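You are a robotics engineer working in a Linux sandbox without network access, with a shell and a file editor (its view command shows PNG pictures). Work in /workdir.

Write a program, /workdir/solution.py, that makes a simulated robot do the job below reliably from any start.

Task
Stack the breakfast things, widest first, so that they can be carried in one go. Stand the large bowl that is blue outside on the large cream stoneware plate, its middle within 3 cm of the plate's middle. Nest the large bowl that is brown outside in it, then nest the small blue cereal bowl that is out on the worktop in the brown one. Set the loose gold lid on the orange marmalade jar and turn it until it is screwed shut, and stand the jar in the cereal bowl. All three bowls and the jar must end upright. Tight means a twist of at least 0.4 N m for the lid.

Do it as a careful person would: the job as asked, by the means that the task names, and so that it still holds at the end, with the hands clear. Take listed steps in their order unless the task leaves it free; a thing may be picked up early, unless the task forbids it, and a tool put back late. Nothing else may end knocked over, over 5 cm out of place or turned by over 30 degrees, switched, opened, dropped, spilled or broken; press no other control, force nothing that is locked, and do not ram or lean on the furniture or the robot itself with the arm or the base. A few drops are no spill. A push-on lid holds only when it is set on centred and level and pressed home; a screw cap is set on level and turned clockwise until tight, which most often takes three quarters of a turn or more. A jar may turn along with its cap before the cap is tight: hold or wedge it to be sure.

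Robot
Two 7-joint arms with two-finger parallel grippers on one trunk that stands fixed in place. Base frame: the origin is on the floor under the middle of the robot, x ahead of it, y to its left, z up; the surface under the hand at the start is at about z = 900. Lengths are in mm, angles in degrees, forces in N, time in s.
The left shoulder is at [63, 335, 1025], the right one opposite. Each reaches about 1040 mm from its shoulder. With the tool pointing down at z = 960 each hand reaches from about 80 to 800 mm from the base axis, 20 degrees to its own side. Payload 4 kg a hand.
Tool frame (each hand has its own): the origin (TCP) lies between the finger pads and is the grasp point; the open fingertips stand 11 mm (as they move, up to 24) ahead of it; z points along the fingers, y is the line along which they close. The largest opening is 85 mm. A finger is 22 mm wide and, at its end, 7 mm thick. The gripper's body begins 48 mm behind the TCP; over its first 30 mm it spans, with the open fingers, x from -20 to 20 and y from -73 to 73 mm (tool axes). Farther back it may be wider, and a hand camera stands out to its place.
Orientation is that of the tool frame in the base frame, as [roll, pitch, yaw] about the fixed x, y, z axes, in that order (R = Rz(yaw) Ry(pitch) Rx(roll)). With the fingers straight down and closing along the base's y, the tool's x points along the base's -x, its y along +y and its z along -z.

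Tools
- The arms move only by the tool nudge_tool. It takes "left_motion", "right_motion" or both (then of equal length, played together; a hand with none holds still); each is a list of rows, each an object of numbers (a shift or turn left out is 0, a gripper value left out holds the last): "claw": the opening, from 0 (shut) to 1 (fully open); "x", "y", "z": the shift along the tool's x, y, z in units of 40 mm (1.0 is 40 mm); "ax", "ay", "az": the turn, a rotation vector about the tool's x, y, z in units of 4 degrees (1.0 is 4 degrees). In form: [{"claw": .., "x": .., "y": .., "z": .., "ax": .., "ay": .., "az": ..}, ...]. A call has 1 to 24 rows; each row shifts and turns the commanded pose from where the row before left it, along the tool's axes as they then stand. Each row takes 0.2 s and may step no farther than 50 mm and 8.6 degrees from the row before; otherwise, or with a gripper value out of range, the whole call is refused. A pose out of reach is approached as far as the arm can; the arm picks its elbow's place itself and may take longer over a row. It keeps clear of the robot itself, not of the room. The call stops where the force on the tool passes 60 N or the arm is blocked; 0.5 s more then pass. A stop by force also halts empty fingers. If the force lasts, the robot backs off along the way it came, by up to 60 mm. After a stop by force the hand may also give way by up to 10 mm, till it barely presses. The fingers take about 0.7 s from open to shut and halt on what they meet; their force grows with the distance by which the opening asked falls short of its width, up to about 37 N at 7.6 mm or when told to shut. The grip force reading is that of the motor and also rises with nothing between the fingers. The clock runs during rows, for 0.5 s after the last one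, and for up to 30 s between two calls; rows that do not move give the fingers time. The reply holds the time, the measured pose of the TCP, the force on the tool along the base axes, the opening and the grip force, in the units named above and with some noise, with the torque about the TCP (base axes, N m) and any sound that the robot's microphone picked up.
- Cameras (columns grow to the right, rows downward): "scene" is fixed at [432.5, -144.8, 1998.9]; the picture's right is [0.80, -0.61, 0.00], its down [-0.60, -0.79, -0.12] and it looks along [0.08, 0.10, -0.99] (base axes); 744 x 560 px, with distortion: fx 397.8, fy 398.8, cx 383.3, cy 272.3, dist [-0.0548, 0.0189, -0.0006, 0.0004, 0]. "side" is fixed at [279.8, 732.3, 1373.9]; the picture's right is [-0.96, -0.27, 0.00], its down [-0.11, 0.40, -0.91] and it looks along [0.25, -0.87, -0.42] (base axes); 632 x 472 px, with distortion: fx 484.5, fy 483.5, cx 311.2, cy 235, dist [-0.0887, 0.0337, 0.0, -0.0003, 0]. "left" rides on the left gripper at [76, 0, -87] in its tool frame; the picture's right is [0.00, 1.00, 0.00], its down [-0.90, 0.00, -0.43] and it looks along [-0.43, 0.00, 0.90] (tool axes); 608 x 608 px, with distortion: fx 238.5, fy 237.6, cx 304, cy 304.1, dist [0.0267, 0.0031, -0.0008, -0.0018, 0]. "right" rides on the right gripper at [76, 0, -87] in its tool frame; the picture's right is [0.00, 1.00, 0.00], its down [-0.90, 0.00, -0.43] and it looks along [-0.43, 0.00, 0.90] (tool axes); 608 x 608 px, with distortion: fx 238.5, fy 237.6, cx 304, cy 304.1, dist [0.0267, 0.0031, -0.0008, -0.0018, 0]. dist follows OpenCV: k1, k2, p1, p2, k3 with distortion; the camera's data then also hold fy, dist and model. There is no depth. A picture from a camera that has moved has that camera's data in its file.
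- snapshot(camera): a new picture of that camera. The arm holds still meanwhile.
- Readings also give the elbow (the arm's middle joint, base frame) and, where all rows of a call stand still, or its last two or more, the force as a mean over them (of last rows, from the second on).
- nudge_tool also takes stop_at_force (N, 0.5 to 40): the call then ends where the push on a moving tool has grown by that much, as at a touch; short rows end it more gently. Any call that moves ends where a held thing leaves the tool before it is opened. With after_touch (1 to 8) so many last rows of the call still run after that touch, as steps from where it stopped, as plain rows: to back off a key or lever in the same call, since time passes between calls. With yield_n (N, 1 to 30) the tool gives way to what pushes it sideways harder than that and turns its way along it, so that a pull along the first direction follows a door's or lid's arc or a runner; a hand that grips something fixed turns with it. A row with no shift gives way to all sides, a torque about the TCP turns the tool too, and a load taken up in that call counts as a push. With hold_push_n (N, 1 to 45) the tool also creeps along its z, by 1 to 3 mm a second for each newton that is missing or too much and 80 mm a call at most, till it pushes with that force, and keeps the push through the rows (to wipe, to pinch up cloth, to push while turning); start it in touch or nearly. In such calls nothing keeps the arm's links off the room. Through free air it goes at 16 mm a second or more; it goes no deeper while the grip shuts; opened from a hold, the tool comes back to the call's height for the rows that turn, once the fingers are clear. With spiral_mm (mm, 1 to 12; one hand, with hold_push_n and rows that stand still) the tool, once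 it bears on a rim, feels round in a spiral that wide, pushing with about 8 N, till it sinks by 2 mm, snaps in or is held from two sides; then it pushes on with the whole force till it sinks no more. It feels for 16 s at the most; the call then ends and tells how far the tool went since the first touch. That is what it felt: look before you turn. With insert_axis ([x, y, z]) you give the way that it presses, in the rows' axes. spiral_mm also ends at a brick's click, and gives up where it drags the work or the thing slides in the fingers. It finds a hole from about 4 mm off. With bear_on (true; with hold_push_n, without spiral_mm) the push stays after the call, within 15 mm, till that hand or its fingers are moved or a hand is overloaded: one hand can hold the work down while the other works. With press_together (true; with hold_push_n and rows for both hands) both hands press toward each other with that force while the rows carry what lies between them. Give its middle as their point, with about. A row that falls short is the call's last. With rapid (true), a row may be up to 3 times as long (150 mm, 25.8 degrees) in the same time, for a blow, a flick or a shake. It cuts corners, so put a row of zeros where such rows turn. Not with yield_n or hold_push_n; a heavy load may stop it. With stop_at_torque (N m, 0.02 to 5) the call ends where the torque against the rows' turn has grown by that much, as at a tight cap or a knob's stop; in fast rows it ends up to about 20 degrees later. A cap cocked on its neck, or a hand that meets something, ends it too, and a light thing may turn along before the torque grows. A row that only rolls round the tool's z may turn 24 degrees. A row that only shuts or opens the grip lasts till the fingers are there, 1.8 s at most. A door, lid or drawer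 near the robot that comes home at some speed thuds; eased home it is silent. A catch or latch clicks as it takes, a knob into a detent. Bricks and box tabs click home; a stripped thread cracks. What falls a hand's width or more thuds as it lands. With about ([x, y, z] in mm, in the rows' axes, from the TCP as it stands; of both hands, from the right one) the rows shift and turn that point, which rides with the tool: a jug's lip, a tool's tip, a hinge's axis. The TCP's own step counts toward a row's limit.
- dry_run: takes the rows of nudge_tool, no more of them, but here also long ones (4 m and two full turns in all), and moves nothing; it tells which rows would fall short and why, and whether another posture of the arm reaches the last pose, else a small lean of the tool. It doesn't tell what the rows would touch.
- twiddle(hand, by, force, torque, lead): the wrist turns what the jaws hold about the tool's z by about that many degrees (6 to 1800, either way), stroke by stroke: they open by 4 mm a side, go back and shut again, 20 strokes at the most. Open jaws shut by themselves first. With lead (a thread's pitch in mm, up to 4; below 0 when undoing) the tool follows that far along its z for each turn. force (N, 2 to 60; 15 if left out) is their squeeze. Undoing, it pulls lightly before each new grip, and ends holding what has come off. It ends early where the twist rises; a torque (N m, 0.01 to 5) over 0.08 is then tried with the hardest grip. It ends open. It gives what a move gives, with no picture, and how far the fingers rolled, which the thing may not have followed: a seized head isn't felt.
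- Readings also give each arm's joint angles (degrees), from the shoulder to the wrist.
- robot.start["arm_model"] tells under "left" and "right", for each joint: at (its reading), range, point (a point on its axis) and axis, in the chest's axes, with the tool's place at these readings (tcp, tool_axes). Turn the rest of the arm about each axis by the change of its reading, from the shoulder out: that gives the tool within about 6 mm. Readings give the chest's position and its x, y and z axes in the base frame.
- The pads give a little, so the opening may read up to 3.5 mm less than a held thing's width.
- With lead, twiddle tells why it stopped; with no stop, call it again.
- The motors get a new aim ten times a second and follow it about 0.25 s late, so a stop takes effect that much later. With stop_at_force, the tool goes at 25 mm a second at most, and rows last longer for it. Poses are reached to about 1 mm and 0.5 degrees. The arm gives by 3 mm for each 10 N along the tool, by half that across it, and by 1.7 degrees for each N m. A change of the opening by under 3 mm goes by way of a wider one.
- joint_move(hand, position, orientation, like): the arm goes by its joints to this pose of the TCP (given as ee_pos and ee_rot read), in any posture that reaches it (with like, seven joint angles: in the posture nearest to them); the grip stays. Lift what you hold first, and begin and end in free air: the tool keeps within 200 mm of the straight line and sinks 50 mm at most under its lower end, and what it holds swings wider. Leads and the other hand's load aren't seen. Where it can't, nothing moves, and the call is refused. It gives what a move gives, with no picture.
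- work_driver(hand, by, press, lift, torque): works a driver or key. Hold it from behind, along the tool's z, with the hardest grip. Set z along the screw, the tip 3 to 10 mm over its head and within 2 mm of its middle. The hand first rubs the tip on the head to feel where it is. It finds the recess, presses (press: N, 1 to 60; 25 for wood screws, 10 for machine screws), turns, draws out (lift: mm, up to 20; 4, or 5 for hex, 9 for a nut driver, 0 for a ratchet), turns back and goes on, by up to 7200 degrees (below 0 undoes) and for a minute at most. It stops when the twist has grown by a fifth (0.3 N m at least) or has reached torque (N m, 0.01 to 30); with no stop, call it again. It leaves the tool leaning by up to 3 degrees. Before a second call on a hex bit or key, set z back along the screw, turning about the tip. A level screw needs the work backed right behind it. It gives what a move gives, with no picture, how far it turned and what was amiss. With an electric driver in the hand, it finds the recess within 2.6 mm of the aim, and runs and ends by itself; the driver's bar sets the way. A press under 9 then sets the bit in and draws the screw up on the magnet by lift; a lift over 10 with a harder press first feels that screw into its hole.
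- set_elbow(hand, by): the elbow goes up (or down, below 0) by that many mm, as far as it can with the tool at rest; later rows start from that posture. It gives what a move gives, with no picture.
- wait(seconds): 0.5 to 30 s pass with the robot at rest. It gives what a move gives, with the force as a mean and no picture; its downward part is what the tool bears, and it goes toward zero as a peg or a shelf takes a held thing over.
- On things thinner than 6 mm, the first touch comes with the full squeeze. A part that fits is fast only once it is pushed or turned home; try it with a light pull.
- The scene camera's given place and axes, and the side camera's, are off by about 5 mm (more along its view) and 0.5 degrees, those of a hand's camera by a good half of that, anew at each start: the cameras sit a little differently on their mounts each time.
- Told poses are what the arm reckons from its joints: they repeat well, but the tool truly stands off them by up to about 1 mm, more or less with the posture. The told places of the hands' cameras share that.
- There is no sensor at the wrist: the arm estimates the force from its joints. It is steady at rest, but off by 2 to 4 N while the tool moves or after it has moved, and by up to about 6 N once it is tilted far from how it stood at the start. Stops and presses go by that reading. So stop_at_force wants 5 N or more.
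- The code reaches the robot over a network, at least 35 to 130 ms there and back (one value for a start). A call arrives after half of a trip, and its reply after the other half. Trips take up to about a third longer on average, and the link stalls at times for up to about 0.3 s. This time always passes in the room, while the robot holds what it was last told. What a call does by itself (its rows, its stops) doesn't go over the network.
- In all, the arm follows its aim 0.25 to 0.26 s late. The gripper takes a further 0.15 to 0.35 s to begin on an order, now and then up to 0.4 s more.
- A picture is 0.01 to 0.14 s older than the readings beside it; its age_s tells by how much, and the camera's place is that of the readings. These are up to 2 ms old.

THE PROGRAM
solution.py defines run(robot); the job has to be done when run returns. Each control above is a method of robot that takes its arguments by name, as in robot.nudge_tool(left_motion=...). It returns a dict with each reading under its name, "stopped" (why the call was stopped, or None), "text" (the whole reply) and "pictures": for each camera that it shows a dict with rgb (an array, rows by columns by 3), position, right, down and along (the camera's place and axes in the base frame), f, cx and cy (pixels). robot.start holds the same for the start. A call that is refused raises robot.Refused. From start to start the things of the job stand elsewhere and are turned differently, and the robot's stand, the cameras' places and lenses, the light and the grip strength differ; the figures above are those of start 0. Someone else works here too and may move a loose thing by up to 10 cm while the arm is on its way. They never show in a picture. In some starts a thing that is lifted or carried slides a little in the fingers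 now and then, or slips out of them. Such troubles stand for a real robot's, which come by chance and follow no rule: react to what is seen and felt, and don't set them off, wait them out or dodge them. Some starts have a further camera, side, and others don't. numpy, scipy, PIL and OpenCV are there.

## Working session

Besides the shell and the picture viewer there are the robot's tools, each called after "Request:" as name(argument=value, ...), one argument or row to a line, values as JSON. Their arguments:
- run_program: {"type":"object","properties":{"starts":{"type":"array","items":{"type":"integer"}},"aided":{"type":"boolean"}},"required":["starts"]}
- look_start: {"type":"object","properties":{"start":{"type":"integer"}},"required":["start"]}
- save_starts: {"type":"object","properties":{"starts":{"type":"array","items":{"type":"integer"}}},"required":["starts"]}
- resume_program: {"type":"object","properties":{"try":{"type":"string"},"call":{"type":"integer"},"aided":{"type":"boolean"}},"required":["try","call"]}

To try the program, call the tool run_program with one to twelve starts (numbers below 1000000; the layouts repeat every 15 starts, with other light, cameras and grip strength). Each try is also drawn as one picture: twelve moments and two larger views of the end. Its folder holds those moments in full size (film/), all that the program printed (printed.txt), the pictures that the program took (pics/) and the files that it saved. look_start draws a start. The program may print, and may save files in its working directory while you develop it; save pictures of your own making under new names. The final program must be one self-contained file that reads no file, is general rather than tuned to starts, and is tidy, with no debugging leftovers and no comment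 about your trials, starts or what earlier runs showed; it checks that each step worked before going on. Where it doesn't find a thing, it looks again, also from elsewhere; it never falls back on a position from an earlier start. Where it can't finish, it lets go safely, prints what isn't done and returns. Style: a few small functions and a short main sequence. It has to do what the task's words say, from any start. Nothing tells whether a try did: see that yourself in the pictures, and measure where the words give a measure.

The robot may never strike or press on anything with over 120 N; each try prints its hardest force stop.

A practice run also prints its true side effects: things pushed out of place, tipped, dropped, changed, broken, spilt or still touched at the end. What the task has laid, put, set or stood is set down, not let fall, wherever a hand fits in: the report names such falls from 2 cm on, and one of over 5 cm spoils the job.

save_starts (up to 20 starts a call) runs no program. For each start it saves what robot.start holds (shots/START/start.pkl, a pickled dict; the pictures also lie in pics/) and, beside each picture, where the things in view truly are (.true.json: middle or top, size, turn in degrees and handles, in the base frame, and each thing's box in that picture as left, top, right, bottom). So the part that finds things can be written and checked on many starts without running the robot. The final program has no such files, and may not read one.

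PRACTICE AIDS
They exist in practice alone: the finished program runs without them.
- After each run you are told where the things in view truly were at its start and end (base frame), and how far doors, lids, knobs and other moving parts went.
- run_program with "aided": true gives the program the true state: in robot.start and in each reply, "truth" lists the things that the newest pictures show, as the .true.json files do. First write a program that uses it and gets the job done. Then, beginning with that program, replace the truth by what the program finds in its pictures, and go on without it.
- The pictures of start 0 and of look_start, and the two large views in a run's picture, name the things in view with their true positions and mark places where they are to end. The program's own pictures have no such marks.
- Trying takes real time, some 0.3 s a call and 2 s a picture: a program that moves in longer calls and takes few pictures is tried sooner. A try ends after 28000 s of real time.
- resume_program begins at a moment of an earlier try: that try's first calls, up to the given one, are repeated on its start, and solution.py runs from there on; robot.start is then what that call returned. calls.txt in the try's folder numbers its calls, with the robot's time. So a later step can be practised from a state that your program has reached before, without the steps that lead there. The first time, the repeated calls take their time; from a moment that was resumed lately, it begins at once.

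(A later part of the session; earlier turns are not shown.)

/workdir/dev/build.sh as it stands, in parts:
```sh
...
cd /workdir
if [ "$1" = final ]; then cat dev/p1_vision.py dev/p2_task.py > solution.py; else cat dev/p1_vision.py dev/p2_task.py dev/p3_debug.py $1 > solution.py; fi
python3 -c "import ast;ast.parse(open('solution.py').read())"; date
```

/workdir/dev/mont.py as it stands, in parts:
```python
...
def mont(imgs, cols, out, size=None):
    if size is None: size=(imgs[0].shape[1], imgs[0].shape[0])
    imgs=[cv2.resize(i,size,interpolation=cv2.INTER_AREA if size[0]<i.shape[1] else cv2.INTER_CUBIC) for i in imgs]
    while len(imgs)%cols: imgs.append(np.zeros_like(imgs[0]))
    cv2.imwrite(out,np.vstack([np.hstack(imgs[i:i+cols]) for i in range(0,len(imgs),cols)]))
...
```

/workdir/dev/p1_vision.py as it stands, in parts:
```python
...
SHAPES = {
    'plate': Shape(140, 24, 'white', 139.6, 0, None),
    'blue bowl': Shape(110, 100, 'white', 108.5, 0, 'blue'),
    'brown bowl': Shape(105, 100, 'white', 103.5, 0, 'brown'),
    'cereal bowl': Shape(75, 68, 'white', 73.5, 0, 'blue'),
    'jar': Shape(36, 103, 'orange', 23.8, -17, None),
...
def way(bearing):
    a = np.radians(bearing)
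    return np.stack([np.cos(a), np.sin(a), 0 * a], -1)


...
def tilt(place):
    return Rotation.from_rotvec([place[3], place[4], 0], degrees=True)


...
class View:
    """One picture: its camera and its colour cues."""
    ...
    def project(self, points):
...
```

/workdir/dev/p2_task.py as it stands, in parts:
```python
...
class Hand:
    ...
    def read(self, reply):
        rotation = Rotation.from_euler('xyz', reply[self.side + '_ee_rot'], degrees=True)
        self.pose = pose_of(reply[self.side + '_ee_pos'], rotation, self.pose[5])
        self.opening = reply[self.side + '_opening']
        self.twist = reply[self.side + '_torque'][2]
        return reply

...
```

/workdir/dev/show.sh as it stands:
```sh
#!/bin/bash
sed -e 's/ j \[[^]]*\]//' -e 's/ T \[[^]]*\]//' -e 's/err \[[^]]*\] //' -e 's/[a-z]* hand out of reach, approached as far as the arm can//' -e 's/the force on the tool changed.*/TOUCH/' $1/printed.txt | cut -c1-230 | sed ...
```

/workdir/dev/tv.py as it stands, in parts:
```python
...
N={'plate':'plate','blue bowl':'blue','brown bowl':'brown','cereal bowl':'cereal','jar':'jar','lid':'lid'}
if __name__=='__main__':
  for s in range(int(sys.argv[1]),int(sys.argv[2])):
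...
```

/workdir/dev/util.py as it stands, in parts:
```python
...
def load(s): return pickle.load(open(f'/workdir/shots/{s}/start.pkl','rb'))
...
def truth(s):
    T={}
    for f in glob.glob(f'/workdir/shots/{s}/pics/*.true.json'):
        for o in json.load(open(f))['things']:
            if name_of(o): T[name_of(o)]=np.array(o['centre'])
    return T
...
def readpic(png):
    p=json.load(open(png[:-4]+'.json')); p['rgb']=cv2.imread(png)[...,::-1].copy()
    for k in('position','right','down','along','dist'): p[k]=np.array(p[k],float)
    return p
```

View /workdir/runs/008_start1/film.png

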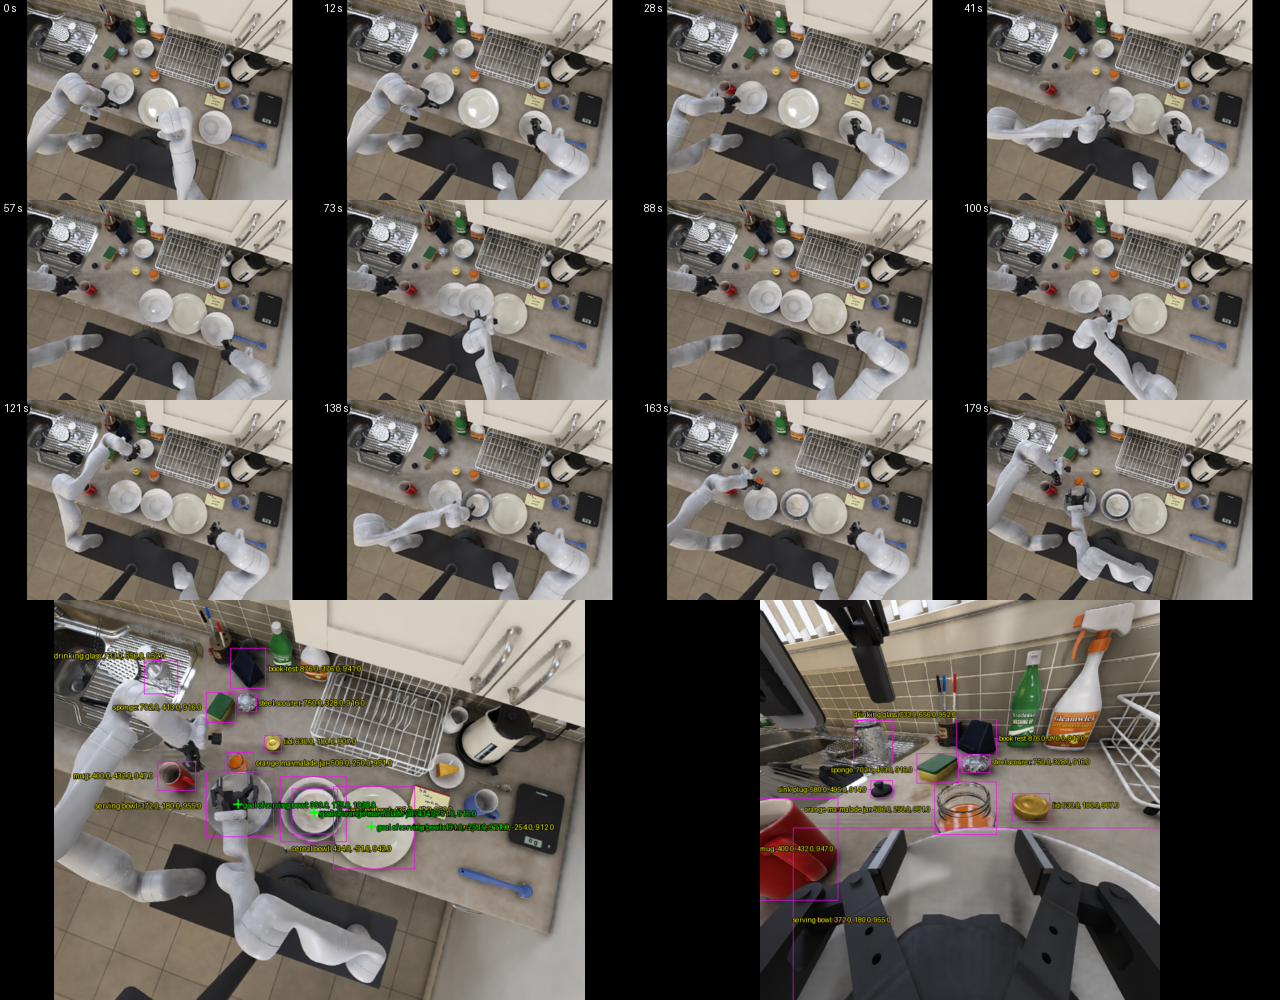

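```bash
cd /workdir && ls runs/008_start1/pics | head -40; cat > dev/ov.py <<'E'
# overlay: python3 dev/ov.py run call[,call..]  -> draws guesses/results of the M lines after these snapshots
import sys,re,glob,pickle; sys.path.insert(0,'dev')
from util import *; from mont import mont
exec(open('dev/p1_vision.py').read())
def picfile(run,call,cam=None):
    log=pickle.load(open(f'{run}/log.pkl','rb'))
    e=[e for e in log if e['call']==call][0]; cam=cam or e['cams'][0]
    k=[x for x in log if cam in x['cams']].index(e) if False else [x['call'] for x in log if cam in x['cams']].index(call)
    return sorted(glob.glob(f'{run}/pics/*_{cam}.png'))[k]
def nums(s): return np.array([float(x) for x in re.findall(r'-?\d+\.?\d*',s)])
if __name__=='__main__':
    run=glob.glob('runs/'+sys.argv[1])[0]; L=open(run+'/printed.txt').read().split('\n'); ims=[]
    for call in map(int,sys.argv[2].split(',')):
        p=readpic(picfile(run,call)); im=p['rgb'][...,::-1].copy(); v=View(p)
        i=[k for k,l in enumerate(L) if l.startswith(f'#{call} ')][0]+1
        while L[i].startswith('    '):
            m=re.match(r'\s+M ([a-z ]+) \[(.*?)\] -> (None|\[.*?\])',L[i]); i+=1
            if not m: continue
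            for txt,col in((m[2],(0,0,255)),(m[3],(0,255,0))):
                if txt=='None': continue
                pl=nums(txt)
                for q in v.project(pl[:3]+tilt(pl).apply(SHAPES[m[1]].edge*way(np.arange(0,360,4)))): cv2.circle(im,tuple(np.round(q).astype(int).tolist()),1,col,-1)
        cv2.putText(im,str(call),(5,25),0,0.8,(0,255,255),2); ims.append(im)
    mont(ims,min(len(ims),int(sys.argv[3]) if len(sys.argv)>3 else 3),'tmp/ov.png',(608,608))
E
python3 dev/ov.py 008_start1 19,22,25,43,46,49
```

```text
000_left.json
000_left.png
000_right.json
000_right.png
000_scene.json
000_scene.png
000_side.json
000_side.png
010_left.json
010_left.png
014_left.json
014_left.png
019_left.json
019_left.png
025_left.json
025_left.png
029_left.json
029_left.png
032_left.json
032_left.png
039_left.json
039_left.png
046_right.json
046_right.png
048_right.json
048_right.png
054_right.json
054_right.png
058_right.json
058_right.png
061_right.json
061_right.png
067_right.json
067_right.png
073_left.json
073_left.png
074_right.json
074_right.png
075_scene.json
075_scene.png
```

View /workdir/tmp/ov.png

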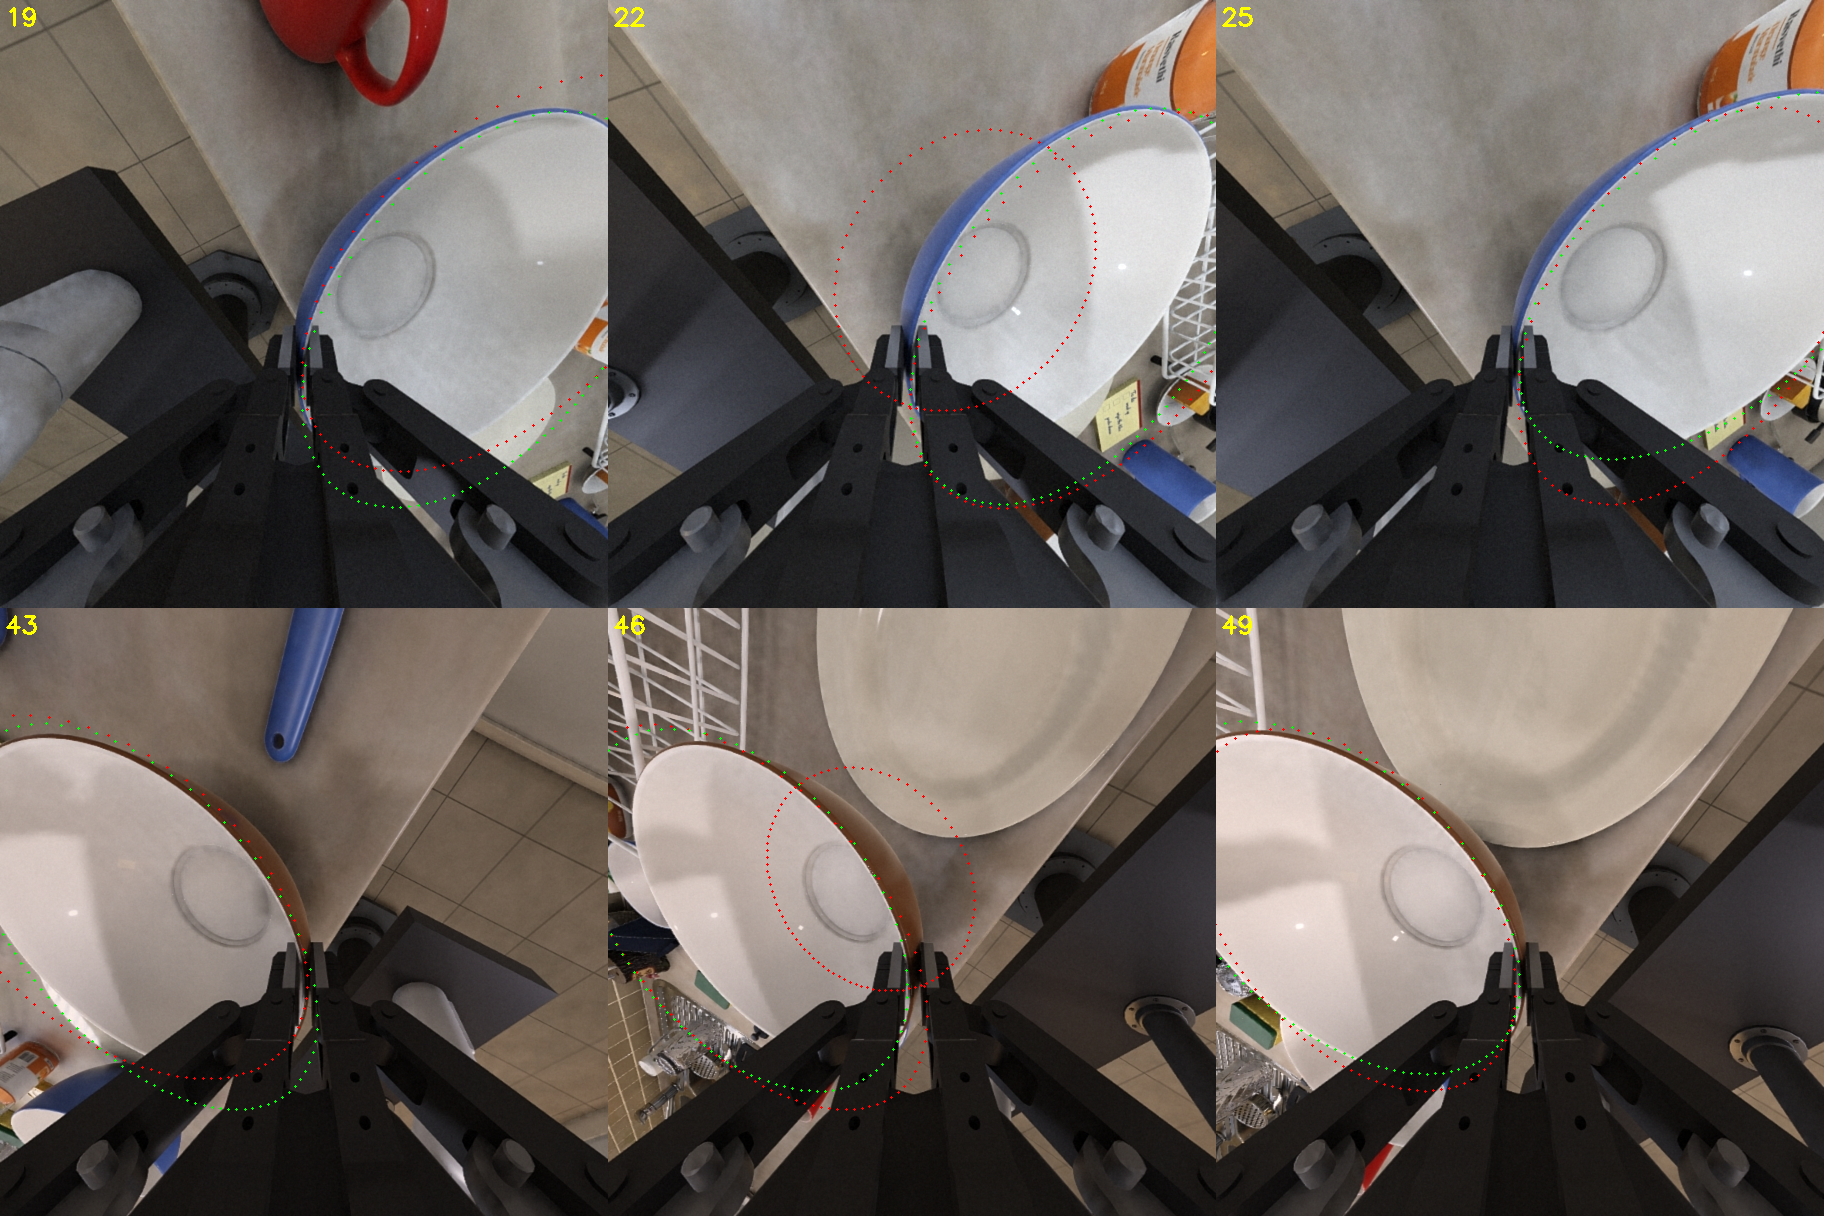

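```bash
cd /workdir && cat > dev/pr.sh <<'E'
#!/bin/bash
# pr.sh run from to : log lines between calls, without joints
awk -v a=$2 -v b=$3 '/^#[0-9]+/{n=substr($1,2)+0} n>=a&&n<=b' /workdir/runs/$1/printed.txt | sed -E 's/ j \[[^]]*\]//; s/ +/ /g; s/\[ /[/g' | cut -c1-200
E
chmod +x dev/pr.sh; dev/pr.sh 008_start3 6 66
```

```text
#6 snap left
 S blue bowl 1 [338. 180. 1000.] 0.49
 M blue bowl [338. 180. 1000. 0. 0.] -> [338.2 180.4 1000. 0.1 -0.1] TRUE [340.0, 183.0, 950.0] top 1000.0 tilt 0 yaw -95.0
#7 24.7 l move<pick_up [234.8 228.5 1027. ] F [-1.4 -0.5 0.1] Tz 0.27 o 42.4 0.0 
#8 26.7 l feel<pick_up [241.5 225.8 999.4] F [0.7 1.4 -1.3] Tz 0.12 o 42.4 0.0 
#9 28.1 l grip<pick_up [241.6 225.7 999.6] F [1.4 -0.5 -0.6] Tz 0.21 o 3.5 35.2 
#10 29.6 l move<carry [240.7 225.6 1015. ] F [-0.7 0.3 -8.9] Tz -0.07 o 3.5 34.8 
#11 snap left
 M blue bowl [337.2 180.1 1015.4 0. -0. ] -> [334.8 180.6 1017.4 0.1 2.1] TRUE [338.0, 183.0, 965.0] top 1015.0 tilt 0 yaw -95.0
#12 30.9 l move<carry [244. 225.7 1038.1] F [-1. -0.7 -9.1] Tz -0.12 o 3.5 35.6 
#13 35.0 l move<carry [297.1 -57. 1037.1] F [-0.5 1.1 -9. ] Tz 0.07 o 3.5 35.0 
#14 snap left
 M blue bowl [391. -102. 1043.1 -0. -0.1] -> [393.1 -102.5 1041. -0. -1.5] TRUE [397.0, -100.0, 991.0] top 1041.0 tilt 2 yaw -95.0
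 M plate [389. -102. 924. 0. 0.] -> [387.6 -102.7 924. -0.1 0.1] TRUE [390.0, -100.0, 912.0] top 924.0 tilt 0 yaw -90.0
#15 37.0 l move<carry [291. -57.5 1024.1] F [0.3 -1.3 -9.6] Tz 0.18 o 3.5 35.2 
#16 snap left
 M blue bowl [387.3 -102.5 1025.2 0.2 0.1] -> [387.1 -102.3 1024.9 0.2 0.4] TRUE [389.0, -100.0, 974.0] top 1024.0 tilt 0 yaw -94.0
#17 38.2 l move<carry [291.5 -57.9 1018.4] F [2.4 0.5 -7.7] Tz -0.1 o 3.5 35.3 
#18 39.8 l feel<lower [292.5 -58.5 1006.8] F [0.7 0.2 -6.8] Tz -0.06 o 3.5 35.2 TOUCH 
#19 41.9 l grip<let_go [292. -57.7 1006.8] F [-2.4 -2.2 -2.8] Tz 0.02 o 14.7 0.0 
#20 43.7 l move<let_go [277.6 -51.5 1070.1] F [-0.5 -0.9 -1.9] Tz -0.19 o 14.7 0.2 
#21 snap left
 S blue bowl 1 [388.5 -105.3 1009.3] 0.51
 M blue bowl [388.5 -105.3 1009.3 0. 0. ] -> [390.2 -103.9 1008.3 0.1 0.1] TRUE [392.0, -101.0, 958.0] top 1008.0 tilt 0 yaw -95.0
#22 44.9 l move<travel [278. -51. 1085.6] F [1.2 0.1 -2.1] Tz -0.35 o 14.7 0.1 
#23 48.9 l move<travel [360.6 368.9 1219.3] F [1.7 -1.1 -2.5] Tz -0.28 o 14.7 0.0 
#24 50.9 r move<travel [261.2 -493.1 1084.6] F [1.3 -0.7 0.4] Tz 0.05 o 42.4 0.1 
#25 51.9 r move<travel [261.1 -493.4 1055.4] F [-0.4 0.6 0.4] Tz -0.04 o 42.4 0.3 
#26 snap right
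 S brown bowl 1 [365. -438. 1000.] 0.49
 M brown bowl [365. -438. 1000. 0. 0.] -> [365.6 -439.4 998.8 0.1 -0.2] TRUE [364.0, -439.0, 950.0] top 1000.0 tilt 0 yaw 95.0
#27 53.1 r move<pick_up [267.7 -484.6 1028.3] F [0.8 -0.7 0.1] Tz 0.11 o 42.4 0.1 
#28 55.1 r feel<pick_up [273.5 -482.6 1001. ] F [0.6 -0.5 1.3] Tz 0.18 o 42.4 0.0 
#29 57.0 r grip<pick_up [273.2 -482.8 1000.2] F [-0.3 -2.1 1.2] Tz 0.04 o 3.5 35.3 
#30 58.2 r move<carry [273.1 -483.1 1015.4] F [-0.1 -1.3 -8.3] Tz 0.01 o 3.5 35.6 
#31 snap right
 M brown bowl [365.5 -439.7 1013.3 -0.1 0.2] -> [366.7 -438.7 1012.8 -0.5 0.6] TRUE [364.0, -439.0, 963.0] top 1013.0 tilt 1 yaw 95.0
#32 60.2 r move<carry [270.2 -484. 1129.7] F [1.7 -0.1 -6.9] Tz -0.03 o 5.1 37.1 
#33 64.4 r move<carry [297.4 -149.5 1129.8] F [-1.3 -5. -2.1] Tz -0.36 o 6.7 39.1 
#34 snap right
 M brown bowl [391.5 -106.1 1129.5 -0. -0.6] -> None TRUE [397.0, -152.0, 1056.0] top 1106.0 tilt 33 yaw 84.0
 M blue bowl [390.2 -103.9 1008.3 0.1 0.1] -> None TRUE [402.0, -17.0, 968.0] top 1018.0 tilt 13 yaw -80.0
#35 66.6 r move<carry [295.7 -146.6 1049.5] F [0.5 -2.9 -2.2] Tz -0.35 o 3.5 36.1 
#36 snap right
 M brown bowl [389.7 -103. 1048.7 0.4 -0.1] -> None TRUE [404.0, -138.0, 996.0] top 1046.0 tilt 35 yaw 83.0
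#37 67.8 r move<carry [297. -147. 1044.5] F [-0.6 -3.6 0.2] Tz -0.17 o 3.5 35.4 
#38 69.2 r feel<lower [296. -148.1 1039.1] F [0.1 -2.6 -1.7] Tz 0.07 o 3.5 35.2 TOUCH 
#39 70.5 r feel<lower [297.1 -148.1 1036.9] F [0.8 -1.6 0.3] Tz -0.07 o 3.5 35.0 TOUCH 
#40 73.1 r grip<let_go [296.6 -148.8 1038. ] F [-0.2 0.2 0.5] Tz -0.03 o 14.7 0.0 
#41 74.9 r move<let_go [282.5 -153.8 1098.7] F [0.7 -1. -0.2] Tz 0.0 o 14.7 0.2 
#42 snap right
 S brown bowl 1 [377.6 -88.8 1041.5] 0.06
 M brown bowl [390.6 -103.8 1041.5 1.6 -2.9] -> None TRUE [422.0, -178.0, 970.0] top 1020.0 tilt 6 yaw 74.0
brown bowl: it is not where it was set down
#43 76.3 r grip<withdraw [282.6 -153.7 1098.5] F [0.9 -0.8 -0.5] Tz -0.04 o 30.1 0.0 
#44 77.3 r move<withdraw [282.2 -153.6 1118.5] F [0.7 0.1 0.2] Tz -0.02 o 30.1 0.1 
#45 78.3 l move<travel [359.9 369.7 1220.3] F [-0.8 0.9 -1.2] Tz -0.13 o 14.7 0.1 
#46 80.8 r move<travel [361.4 -370.8 1219.6] F [0.4 0.2 0.2] Tz -0.09 o 30.1 0.0 
#47 snap left
#48 snap right
#49 snap scene
 S brown bowl 3 [415. -190. 1000.] 0.24
 S brown bowl 3 [421. -175. 1015.] 0.54
 S brown bowl 3 [421. -178. 1030.] 0.66
 S brown bowl 3 [424. -181. 1045.] 0.61
#50 84.0 r move<travel [310.1 -196.7 1085.4] F [1.6 -2.4 -0.2] Tz 0.13 o 41.9 0.1 
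#51 snap right
 S brown bowl 1 [416. -171. 1030.] 0.28
 M brown bowl [416. -171. 1030. 0. 0.] -> [421.4 -173.3 1018.4 -5.5 -2.3] TRUE [422.0, -178.0, 970.0] top 1020.0 tilt 6 yaw 74.0
#52 85.6 r move<pick_up [314. -189.2 1045.6] F [0.7 -1.3 1.3] Tz 0.02 o 41.9 0.1 
#53 87.6 r feel<pick_up [320.1 -190.8 1017.3] F [0.7 -1.3 0. ] Tz -0.04 o 41.9 0.1 
#54 89.2 r grip<pick_up [320.6 -192.1 1016.9] F [1.1 -2.2 0.2] Tz -0.16 o 4.5 36.8 
#55 90.4 r move<carry [320.9 -191.4 1030.2] F [-0.9 -0.9 -6.9] Tz 0.01 o 4.8 36.2 
#56 snap right
 M brown bowl [421.6 -172.1 1030.1 -5.5 -1.4] -> [422.7 -169.7 1028.1 -6.4 -0.9] TRUE [422.0, -175.0, 979.0] top 1029.0 tilt 6 yaw 77.0
#57 92.9 r move<carry [317.7 -195.4 1131.5] F [-0.9 -0.2 -7.4] Tz -0.02 o 4.8 37.1 
#58 94.2 r move<carry [287.2 -125.5 1129.9] F [0.1 -0.7 -5.8] Tz 0.07 o 4.8 37.3 
#59 snap right
 M brown bowl [388.9 -102.9 1129.2 0.4 -0.2] -> [388.9 -103.1 1128.7 0.4 0.1] TRUE [387.0, -103.0, 1079.0] top 1129.0 tilt 1 yaw 77.0
 M blue bowl [390.2 -103.9 1008.3 0.1 0.1] -> None TRUE [367.0, -1.0, 971.0] top 1021.0 tilt 7 yaw -45.0
#60 97.2 r move<carry [289. -126.1 1049.9] F [1. -0.9 -5.2] Tz 0.13 o 4.8 37.1 
#61 snap right
 M brown bowl [390.7 -103.7 1049.2 -0.2 -0.3] -> [391.1 -103.8 1049.2 -0.2 -0.9] TRUE [390.0, -104.0, 1001.0] top 1051.0 tilt 0 yaw 77.0
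#62 98.4 r move<carry [287.8 -126.9 1043.9] F [0.2 -1.5 -6.1] Tz 0.17 o 4.8 36.4 
#63 100.1 r feel<lower [288.8 -126.1 1030.8] F [1. 0.4 -1.2] Tz 0.07 o 4.5 36.5 TOUCH 
#64 102.6 r grip<let_go [288.2 -126.5 1030.5] F [1.4 0.8 -0.1] Tz -0.03 o 16.0 0.0 
#65 104.4 r move<let_go [275.4 -129.4 1093.3] F [-0.1 -1. 0.1] Tz -0.07 o 16.0 0.0 
#66 snap right
 S brown bowl 1 [389.9 -93. 1030.3] 0.26
 M brown bowl [389.9 -93. 1030.3 0. 0. ] -> [389.2 -96.1 1028.6 -4.8 1.7] TRUE [387.0, -100.0, 980.0] top 1030.0 tilt 5 yaw 80.0
```

View /workdir/runs/008_start3/film.png

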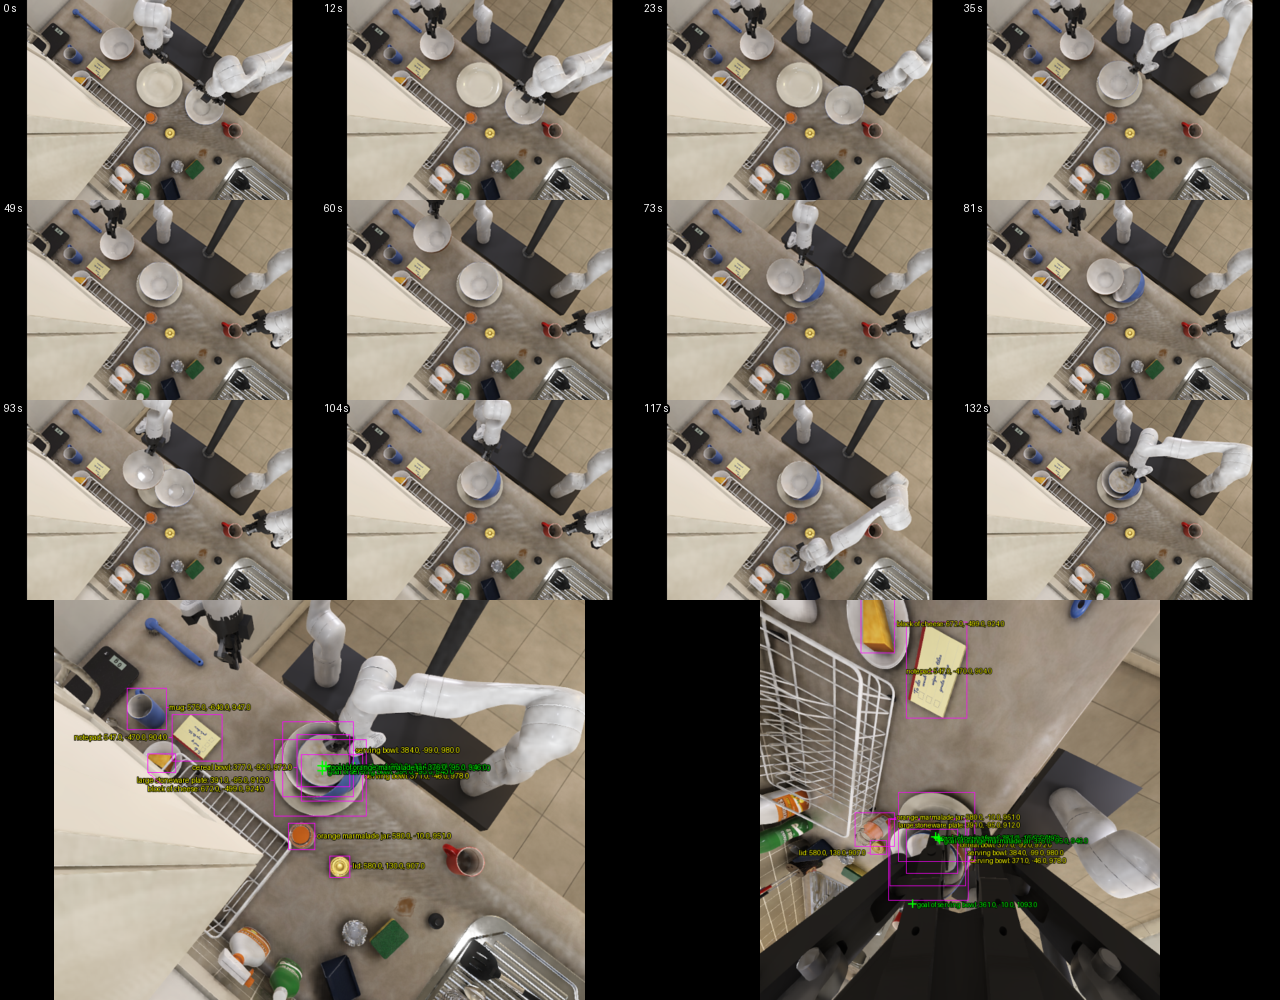

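```bash
cd /workdir && dev/pr.sh 008_start2 9 150 | grep -v 'move<travel\|snap\|^ S' | cut -c1-170
```

```text
#9 28.2 l grip<pick_up [374.9 314.3 999.6] F [1.2 -2.2 0.4] Tz 0.17 o 3.8 33.7 
#10 29.9 l move<carry [374.1 314.5 1015.3] F [0.6 -0.9 -6.5] Tz -0.02 o 4.5 34.0 
 M blue bowl [470.7 268.6 1015.5 0.4 0.1] -> None TRUE [466.0, 261.0, 963.0] top 1013.0 tilt 1 yaw -96.0
#12 31.3 l move<carry [376. 315.5 1042.9] F [-1.2 -0.1 -5.8] Tz 0.14 o 4.5 34.6 
#13 34.9 l move<carry [393.4 42.7 1043.6] F [-0.2 -0.6 -3.6] Tz 0.26 o 6.1 36.4 
 M blue bowl [490.1 -3. 1044.8 -0.2 -0.1] -> [503.3 -2. 1046.2 7.4 -18.1] TRUE [479.0, -6.0, 966.0] top 1016.0 tilt 11 yaw -96.0
 M plate [491. -3. 924. 0. 0.] -> [490.8 -1. 923.9 -0.1 0.7] TRUE [490.0, 0.0, 912.0] top 924.0 tilt 0 yaw -90.0
#15 36.6 l move<carry [385.5 45.2 1051.8] F [0. 0.6 -4.8] Tz 0.17 o 3.8 32.9 
 M blue bowl [491.8 -0.8 1026.1 0.3 -0.2] -> None TRUE [457.0, -14.0, 971.0] top 1021.0 tilt 19 yaw -95.0
#17 37.8 l move<carry [383.6 44.9 1047.7] F [-0.7 0.8 0.3] Tz 0.04 o 3.5 33.4 
#18 39.1 l feel<lower [384.7 45.4 1044.9] F [0.3 1.1 0.2] Tz 0.01 o 3.5 32.9 TOUCH 
#19 40.7 l feel<lower [383.3 45.6 1038.6] F [1.4 0.8 2.7] Tz -0.1 o 3.5 33.5 TOUCH 
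#20 43.0 l grip<let_go [383.5 45.7 1039. ] F [0.5 -0.4 1.8] Tz 0.01 o 14.7 0.1 
#21 44.8 l move<let_go [389.6 60.7 1099.8] F [0.8 0.7 1.3] Tz -0.04 o 14.7 0.1 
 M blue bowl [490.1 -1.4 1017.2 -1. -1.9] -> None TRUE [464.0, -11.0, 958.0] top 1008.0 tilt 0 yaw -112.0
blue bowl: it is not where it was set down
#23 46.2 l grip<withdraw [389.5 60.6 1099.6] F [0.4 0.8 1.2] Tz -0.01 o 30.1 0.0 
#24 47.2 l move<withdraw [388.9 60.5 1119.8] F [0.9 1.2 -0.5] Tz -0.09 o 30.1 0.1 
 M blue bowl [462. -8. 1015. 0. 0.] -> [466.6 -9.5 1008.3 0.4 -0.8] TRUE [464.0, -11.0, 958.0] top 1008.0 tilt 0 yaw -112.0
#33 57.9 r move<pick_up [352.9 -9.6 1034.7] F [2.7 -1.3 -0.4] Tz 0.11 o 41.6 0.2 
#34 59.9 r feel<pick_up [360.1 -9.3 1006.8] F [2. -1.4 -0.5] Tz 0.03 o 41.6 0.1 
#35 63.0 r grip<pick_up [360.4 -9.1 1006.3] F [-0.8 -2. 1.8] Tz 0.03 o 3.5 32.9 
#36 64.3 r move<carry [360. -8.9 1022.8] F [0.1 -2.2 -6.7] Tz 0.04 o 3.5 33.8 
 M blue bowl [466.1 -9.5 1025.9 0.4 -1.4] -> [467.2 -5.5 1026.2 -0. -1.1] TRUE [467.0, -7.0, 975.0] top 1025.0 tilt 1 yaw -110.0
#38 66.2 r move<carry [359.3 -13.4 1041.5] F [2.7 -1.6 -8.4] Tz 0.09 o 3.5 33.3 
#39 68.1 r move<carry [383.4 -4.4 1042.7] F [1.3 -2. -7.7] Tz -0.02 o 3.5 33.4 
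 M blue bowl [490.7 -0.8 1044. 0.1 0. ] -> [491.6 -1. 1043.6 -0.1 -0.2] TRUE [490.0, -3.0, 993.0] top 1043.0 tilt 0 yaw -110.0
 M plate [490.8 -1. 923.9 -0.1 0.7] -> [491.7 0.9 923.7 -0. 0.5] TRUE [490.0, 0.0, 912.0] top 924.0 tilt 0 yaw -90.0
#41 69.3 r move<carry [382.9 -1.6 1024.5] F [-0.1 -2.3 -6.2] Tz 0.05 o 3.5 33.6 
 M blue bowl [491.1 1.8 1025.1 -0.1 -0. ] -> [491.1 1.4 1025.2 0.1 0.2] TRUE [489.0, 0.0, 975.0] top 1025.0 tilt 1 yaw -110.0
#43 70.5 r move<carry [383.8 -2.4 1019.3] F [0.7 -1.5 -7. ] Tz 0.11 o 3.5 33.7 
#44 72.2 r feel<lower [383.6 -2.1 1006.3] F [0.9 0.3 -5.9] Tz 0.08 o 3.5 33.6 TOUCH 
#45 74.4 r grip<let_go [384.5 -2.5 1005.2] F [2.2 -1. -0.2] Tz 0.11 o 14.7 0.1 
#46 76.2 r move<let_go [370. -3.7 1069.9] F [1.7 -0.7 0. ] Tz 0.08 o 14.7 0.0 
 M blue bowl [493.8 0.9 1007.9 0. 0. ] -> [493.3 0.8 1008.2 0.3 -0.8] TRUE [491.0, 0.0, 958.0] top 1008.0 tilt 0 yaw -110.0
 M brown bowl [472. -278. 1000. 0. 0.] -> [471.4 -278.5 1000. 0.5 -0.7] TRUE [470.0, -280.0, 950.0] top 1000.0 tilt 0 yaw -90.0
#52 82.6 r move<pick_up [373. -324.6 1028.3] F [0.7 0.2 1.3] Tz 0.09 o 41.9 0.1 
#53 84.8 r feel<pick_up [379.7 -321.3 1000.3] F [0.7 -2.1 0. ] Tz 0.11 o 41.9 0.2 
#54 87.5 r grip<pick_up [379.7 -320.8 999.5] F [2.3 -2.3 -2.2] Tz 0.18 o 3.8 34.0 
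#55 89.2 r move<carry [378.7 -321.1 1016.2] F [-0.5 -1.3 -5.5] Tz 0.0 o 4.5 34.3 
 M brown bowl [470.3 -278.6 1017.6 0.8 -1.1] -> None TRUE [469.0, -273.0, 967.0] top 1017.0 tilt 0 yaw -86.0
#57 91.4 r move<carry [379.8 -321.9 1128.6] F [-0.1 -1.8 -7. ] Tz 0.0 o 4.5 34.6 
#58 95.0 r move<carry [401.2 -40.7 1129.1] F [0.8 -2.9 -7.6] Tz -0.05 o 3.8 33.7 
 M brown bowl [492.6 2.3 1129.1 0.4 -0.4] -> [487.5 1.5 1135. -5.1 2.3] TRUE [491.0, 7.0, 1073.0] top 1123.0 tilt 2 yaw -85.0
 M blue bowl [493.3 0.8 1008.2 0.3 -0.8] -> [493. 1.5 1008.2 0.4 -0.8] TRUE [491.0, 0.0, 958.0] top 1008.0 tilt 0 yaw -110.0
#60 97.1 r move<carry [407.1 -39.8 1128.2] F [1.7 -2.3 -7.4] Tz 0.28 o 3.8 34.2 
#61 99.3 r move<carry [406.6 -40.1 1036. ] F [0.1 -3.2 -5.5] Tz -0.12 o 3.5 33.1 
 M brown bowl [492.6 1.1 1049.4 -0. -0.1] -> [497.2 9.5 1042.2 4.7 -2.1] TRUE [500.0, 12.0, 991.0] top 1041.0 tilt 5 yaw -86.0
#63 100.5 r move<carry [402.8 -47.9 1043.4] F [0.9 -0.8 -6.9] Tz 0.02 o 3.8 33.9 
#64 101.8 r feel<lower [402.4 -47.8 1038.8] F [1.4 0.3 -4.7] Tz 0.21 o 3.5 34.1 TOUCH 
#65 103.0 r feel<lower [402.3 -47.7 1037.5] F [1.5 -1.6 -4.6] Tz 0.14 o 3.8 33.8 TOUCH 
#66 105.0 r grip<let_go [403.1 -47.8 1037.6] F [-1.4 -0.4 0.3] Tz 0.05 o 14.7 0.0 
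#67 106.8 r move<let_go [389.8 -54.4 1100.6] F [0. -2.5 -0.8] Tz 0.12 o 14.7 0.0 
 M brown bowl [493.7 1.8 1036.5 0. 0. ] -> [494.7 3.2 1034.3 -0.5 -1.1] TRUE [493.0, 1.0, 984.0] top 1034.0 tilt 1 yaw -86.0
 M cereal bowl [810. 251. 968. 0. 0.] -> [809.6 250.6 967.5 -0.1 -0.1] TRUE [808.0, 250.0, 934.0] top 968.0 tilt 0 yaw 93.0
#73 115.6 l move<pick_up [736. 285.8 996.4] F [-0.4 -0.9 1. ] Tz 0.1 o 41.9 0.0 
#74 117.6 l feel<pick_up [743.4 281.2 971.2] F [0.4 -1.7 0.7] Tz 0.08 o 41.9 0.1 
#75 119.5 l grip<pick_up [743.5 281.5 971.3] F [2. -1.1 1. ] Tz 0.19 o 5.1 34.8 
#76 120.7 l move<carry [743.4 281.5 985.9] F [1.5 -1.4 -1.4] Tz 0.04 o 5.1 35.4 
 M cereal bowl [809.4 250.4 981.8 0.2 0. ] -> [809. 249.9 982.2 1.2 0. ] TRUE [808.0, 249.0, 948.0] top 982.0 tilt 1 yaw 92.0
#78 123.1 l move<carry [742.7 283.1 1124.7] F [1. 0.2 -3.3] Tz 0.01 o 5.1 34.9 
#79 128.0 l move<carry [430.3 34.4 1125.9] F [1. -0.9 -2.8] Tz -0.05 o 4.5 34.3 
 M cereal bowl [495.9 2.8 1123. -0.2 -0. ] -> [498.7 0.2 1117.7 0.1 -1.5] TRUE [496.0, 2.0, 1085.0] top 1119.0 tilt 1 yaw 88.0
 M brown bowl [494.7 3.2 1034.3 -0.5 -1.1] -> [494.9 -0.1 1034.2 -0.5 -0.4] TRUE [493.0, 1.0, 984.0] top 1034.0 tilt 1 yaw -86.0
#81 129.2 l move<carry [434.3 29.6 1125.7] F [1.6 1. -3.6] Tz 0.07 o 4.5 34.5 
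#82 131.2 l move<carry [434.1 30.6 1049.6] F [1. -1. -0.9] Tz 0.05 o 3.5 33.4 
 M cereal bowl [501.1 -2.6 1031.7 2.7 5.5] -> [499.6 -1.2 1028.9 4.6 6.9] TRUE [495.0, 2.0, 994.0] top 1028.0 tilt 8 yaw 86.0
#84 132.4 l move<carry [434.9 29.2 1043.5] F [0.3 -0.4 -1.9] Tz 0.05 o 3.5 32.8 
#85 134.1 l feel<lower [434.6 29.7 1028.8] F [-0.1 0.5 -0.2] Tz 0.03 o 3.2 33.1 TOUCH 
#86 135.3 l grip<let_go [434.6 29.6 1027.5] F [1.5 -0.1 -0.1] Tz 0.01 o 14.1 0.7 
#87 137.0 l move<let_go [423.4 37.4 1085.9] F [-0.6 -1.1 2. ] Tz 0.06 o 14.1 0.0 
 M cereal bowl [495.8 0.1 1011.7 0. 0. ] -> [496.8 0.5 1009.4 -2.7 -1.8] TRUE [496.0, -1.0, 976.0] top 1010.0 tilt 1 yaw 85.0
 M jar [680. 87. 1003. 0. 0.] -> [681.6 90.2 1000.6 0. -0. ] TRUE [680.0, 90.0, 951.0] top 1002.5 tilt 0 yaw -90.0
 M jar [683.6 88.2 1000.6 0. 0. ] -> [681.2 90.1 1000.6 -0. -0. ] TRUE [680.0, 90.0, 951.0] top 1002.5 tilt 0 yaw -90.0
#94 145.2 l move<pick_up [666.6 98.2 1030.7] F [0.8 -1.5 1.5] Tz 0.15 o 85.1 0.1 
#95 147.2 l feel<pick_up [676.3 92. 1003.9] F [0.1 -0.4 1.2] Tz 0.2 o 85.1 0.2 
#96 149.1 l grip<pick_up [676.1 92.7 1005.8] F [1.2 -0.9 4.5] Tz 0.01 o 55.7 35.5 
#97 150.5 l move<carry [675.6 91.6 1019. ] F [-0.1 -0.5 -5.6] Tz 0.08 o 55.0 35.1 
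 M jar [680.7 89.1 1013.7 0.3 0.2] -> [681.2 87.8 1013.7 0.3 0.2] TRUE [680.0, 88.0, 964.0] top 1015.5 tilt 1 yaw -89.0
#99 151.7 l move<carry [676.1 94.6 1028.5] F [-2.7 -2.6 -3.7] Tz 0.11 o 55.0 35.3 
#100 155.1 l move<carry [510.6 288. 1027.1] F [-0.1 -2.1 -4. ] Tz 0.12 o 55.0 35.2 
#101 156.1 l move<carry [511.3 287.1 1025.4] F [-0.8 -1.9 -2.8] Tz 0.15 o 55.0 35.2 
 M jar [516.9 283.3 1020.1 0.3 0.1] -> [516.8 283.5 1020.6 0.1 -0.1] TRUE [516.0, 284.0, 970.0] top 1021.5 tilt 1 yaw -89.0
#103 157.3 l move<carry [511.2 288.2 1020. ] F [-0.3 -1.1 -3.5] Tz 0.2 o 55.0 35.8 
#104 159.0 l feel<lower [512. 287.8 1007.2] F [0.9 -0.8 -2.7] Tz 0.21 o 55.0 34.8 TOUCH 
#105 160.4 l grip<let_go [511.5 287.3 1007.4] F [0.8 -0.8 0.2] Tz 0.07 o 85.1 0.0 
#106 162.2 l move<let_go [483.7 301.1 1072.7] F [1.1 -0.2 2.3] Tz -0.14 o 85.1 0.1 
 M jar [515.5 284.2 1002.4 0. 0. ] -> [518.2 285.3 999.7 -0. -0. ] TRUE [517.0, 285.0, 951.0] top 1002.5 tilt 0 yaw -89.0
#111 174.0 r move<steady_jar [452.2 255.6 1125. ] F [0.9 0. -2.7] Tz -0.14 o 85.1 0.0 
#112 176.4 r move<steady_jar [453.1 253.7 965.3] F [1.3 -2.5 -3.6] Tz 0.28 o 85.1 0.2 
 M jar [522.2 283.3 999.7 0. 0. ] -> [518.5 285.5 999.8 0. 0. ] TRUE [517.0, 285.0, 951.0] top 1002.5 tilt 0 yaw -89.0
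#114 177.8 r move<steady_jar [475.7 266.6 959.3] F [0.9 -2.9 -2.1] Tz 0.25 o 85.1 0.0 
#115 180.4 r feel<steady_jar [514.1 282.9 947.2] F [1.9 -3.3 -2.6] Tz 0.38 o 85.1 0.1 
#116 182.3 r grip<steady_jar [514.1 283.1 947.4] F [2.9 -1.9 -1.6] Tz 0.2 o 71.0 36.8 
 M lid [683. 232. 914. 0. 0.] -> [681.9 230.1 913.7 0. 0.1] TRUE [680.0, 230.0, 907.0] top 914.0 tilt 0 yaw -90.0
#121 191.6 l move<pick_up [682.6 229.7 934.6] F [-0.5 -0.6 2.4] Tz -0.04 o 85.1 0.1 
#122 192.9 l feel<pick_up [681.9 230.1 921. ] F [0.2 0.4 1.3] Tz -0.07 o 85.1 0.2 
#123 194.8 l grip<pick_up [681.4 230.3 921. ] F [0.8 0.8 1.9] Tz -0.05 o 60.2 36.2 
#124 197.5 l move<carry [667.7 232.5 1095.2] F [0.9 0.4 -1.4] Tz -0.25 o 60.2 35.1 
#125 200.1 l move<carry [492.3 214.3 1095.7] F [0.9 -0.3 1. ] Tz -0.03 o 60.2 35.9 
 M lid [492.8 214.2 1088.4 0.3 -0. ] -> [492.9 213.9 1093.7 0. -2.6] TRUE [491.0, 215.0, 1087.0] top 1094.0 tilt 1 yaw -85.0
 M jar [522.5 281.5 999.8 0. 0. ] -> [518.6 283.4 1001.5 0. 0. ] TRUE [517.0, 284.0, 951.0] top 1002.5 tilt 0 yaw -90.0
#127 201.7 l move<carry [517.9 283.9 1096.2] F [-0.8 -0.4 1.3] Tz -0.2 o 60.2 35.8 
#128 203.5 l move<carry [517.4 283.8 1026.4] F [1.2 0.4 0.4] Tz 0.08 o 60.2 35.7 
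 M lid [517.9 283.4 1024.4 -0. 0.2] -> [518.5 283.4 1025.5 1.6 0.4] TRUE [516.0, 283.0, 1018.0] top 1025.0 tilt 3 yaw -85.0
#130 204.7 l move<carry [518.1 283.9 1020.6] F [-0.7 0.1 2. ] Tz -0.13 o 60.2 35.6 
#131 205.8 l feel<lower [518.5 283.9 1019.5] F [-0.6 0.6 1.8] Tz -0.13 o 60.2 36.1 TOUCH 
#132 207.0 l feel<lower [518.8 284.3 1019.1] F [1.2 0.6 0.9] Tz -0.02 o 60.2 35.9 TOUCH 
lid: it did not go on
#133 208.3 l grip<withdraw [518. 283.4 1019.3] F [1.3 -0.5 1.4] Tz -0.07 o 76.2 0.1 
#134 210.0 l move<withdraw [518.1 284.8 1085.7] F [0.7 0.5 0.4] Tz -0.16 o 76.2 0.1 
 M lid [768. -382. 929. 0. 0.] -> None TRUE [517.0, 284.0, 1003.0] top 1010.0 tilt 0 yaw -85.0
 M lid [771. -395. 929. 0. 0.] -> None TRUE [517.0, 284.0, 1003.0] top 1010.0 tilt 0 yaw -85.0
#143 224.7 r move<pick_up [715.1 -389.9 1101.2] F [0.6 -2.5 -0.5] Tz -0.01 o 85.1 0.1 
 M lid [770. -386. 929. 0. 0.] -> None TRUE [517.0, 284.0, 1003.0] top 1010.0 tilt 0 yaw -85.0
 M lid [771. -395. 929. 0. 0.] -> None TRUE [517.0, 284.0, 1003.0] top 1010.0 tilt 0 yaw -85.0
```

```bash
cd /workdir && cat > tmp/prof.py <<'E'
import sys; sys.path.insert(0,'dev')
from util import *; from mont import mont
ims=[]
for s in range(20):
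    st=load(s)
    if 'side' not in st['pictures']: continue
    p=st['pictures']['side']; T=truth(s)
    for n in('blue','brown','cereal'):
        d=T[n]-np.array(p['position']); print(s,n,round(np.linalg.norm(d)),round(np.degrees(np.arcsin(-d[2]/np.linalg.norm(d)))))
    ims.append(cv2.resize(p['rgb'][...,::-1],(632,472)))
mont(ims[:6],3,'tmp/a.png')
E
python3 tmp/prof.py | head -40
```

```text
0 blue 718 36
0 brown 1199 21
0 cereal 941 28
1 blue 708 35
1 brown 1240 19
1 cereal 959 26
2 blue 739 41
2 brown 1207 24
2 cereal 849 36
3 blue 1061 32
3 brown 1607 21
3 cereal 1303 27
4 blue 732 42
4 brown 1224 23
4 cereal 998 30
5 blue 713 39
5 brown 1266 21
5 cereal 956 29
6 blue 661 25
6 brown 1171 14
6 cereal 909 19
7 blue 1463 24
7 brown 1879 18
7 cereal 1746 20
8 blue 698 32
8 brown 1200 18
8 cereal 912 25
9 blue 1036 19
9 brown 1561 13
9 cereal 1280 16
10 blue 1038 32
10 brown 1563 20
10 cereal 1268 26
11 blue 693 29
11 brown 1236 16
11 cereal 884 23
12 blue 746 43
12 brown 1207 25
12 cereal 970 33
13 blue 682 33
```

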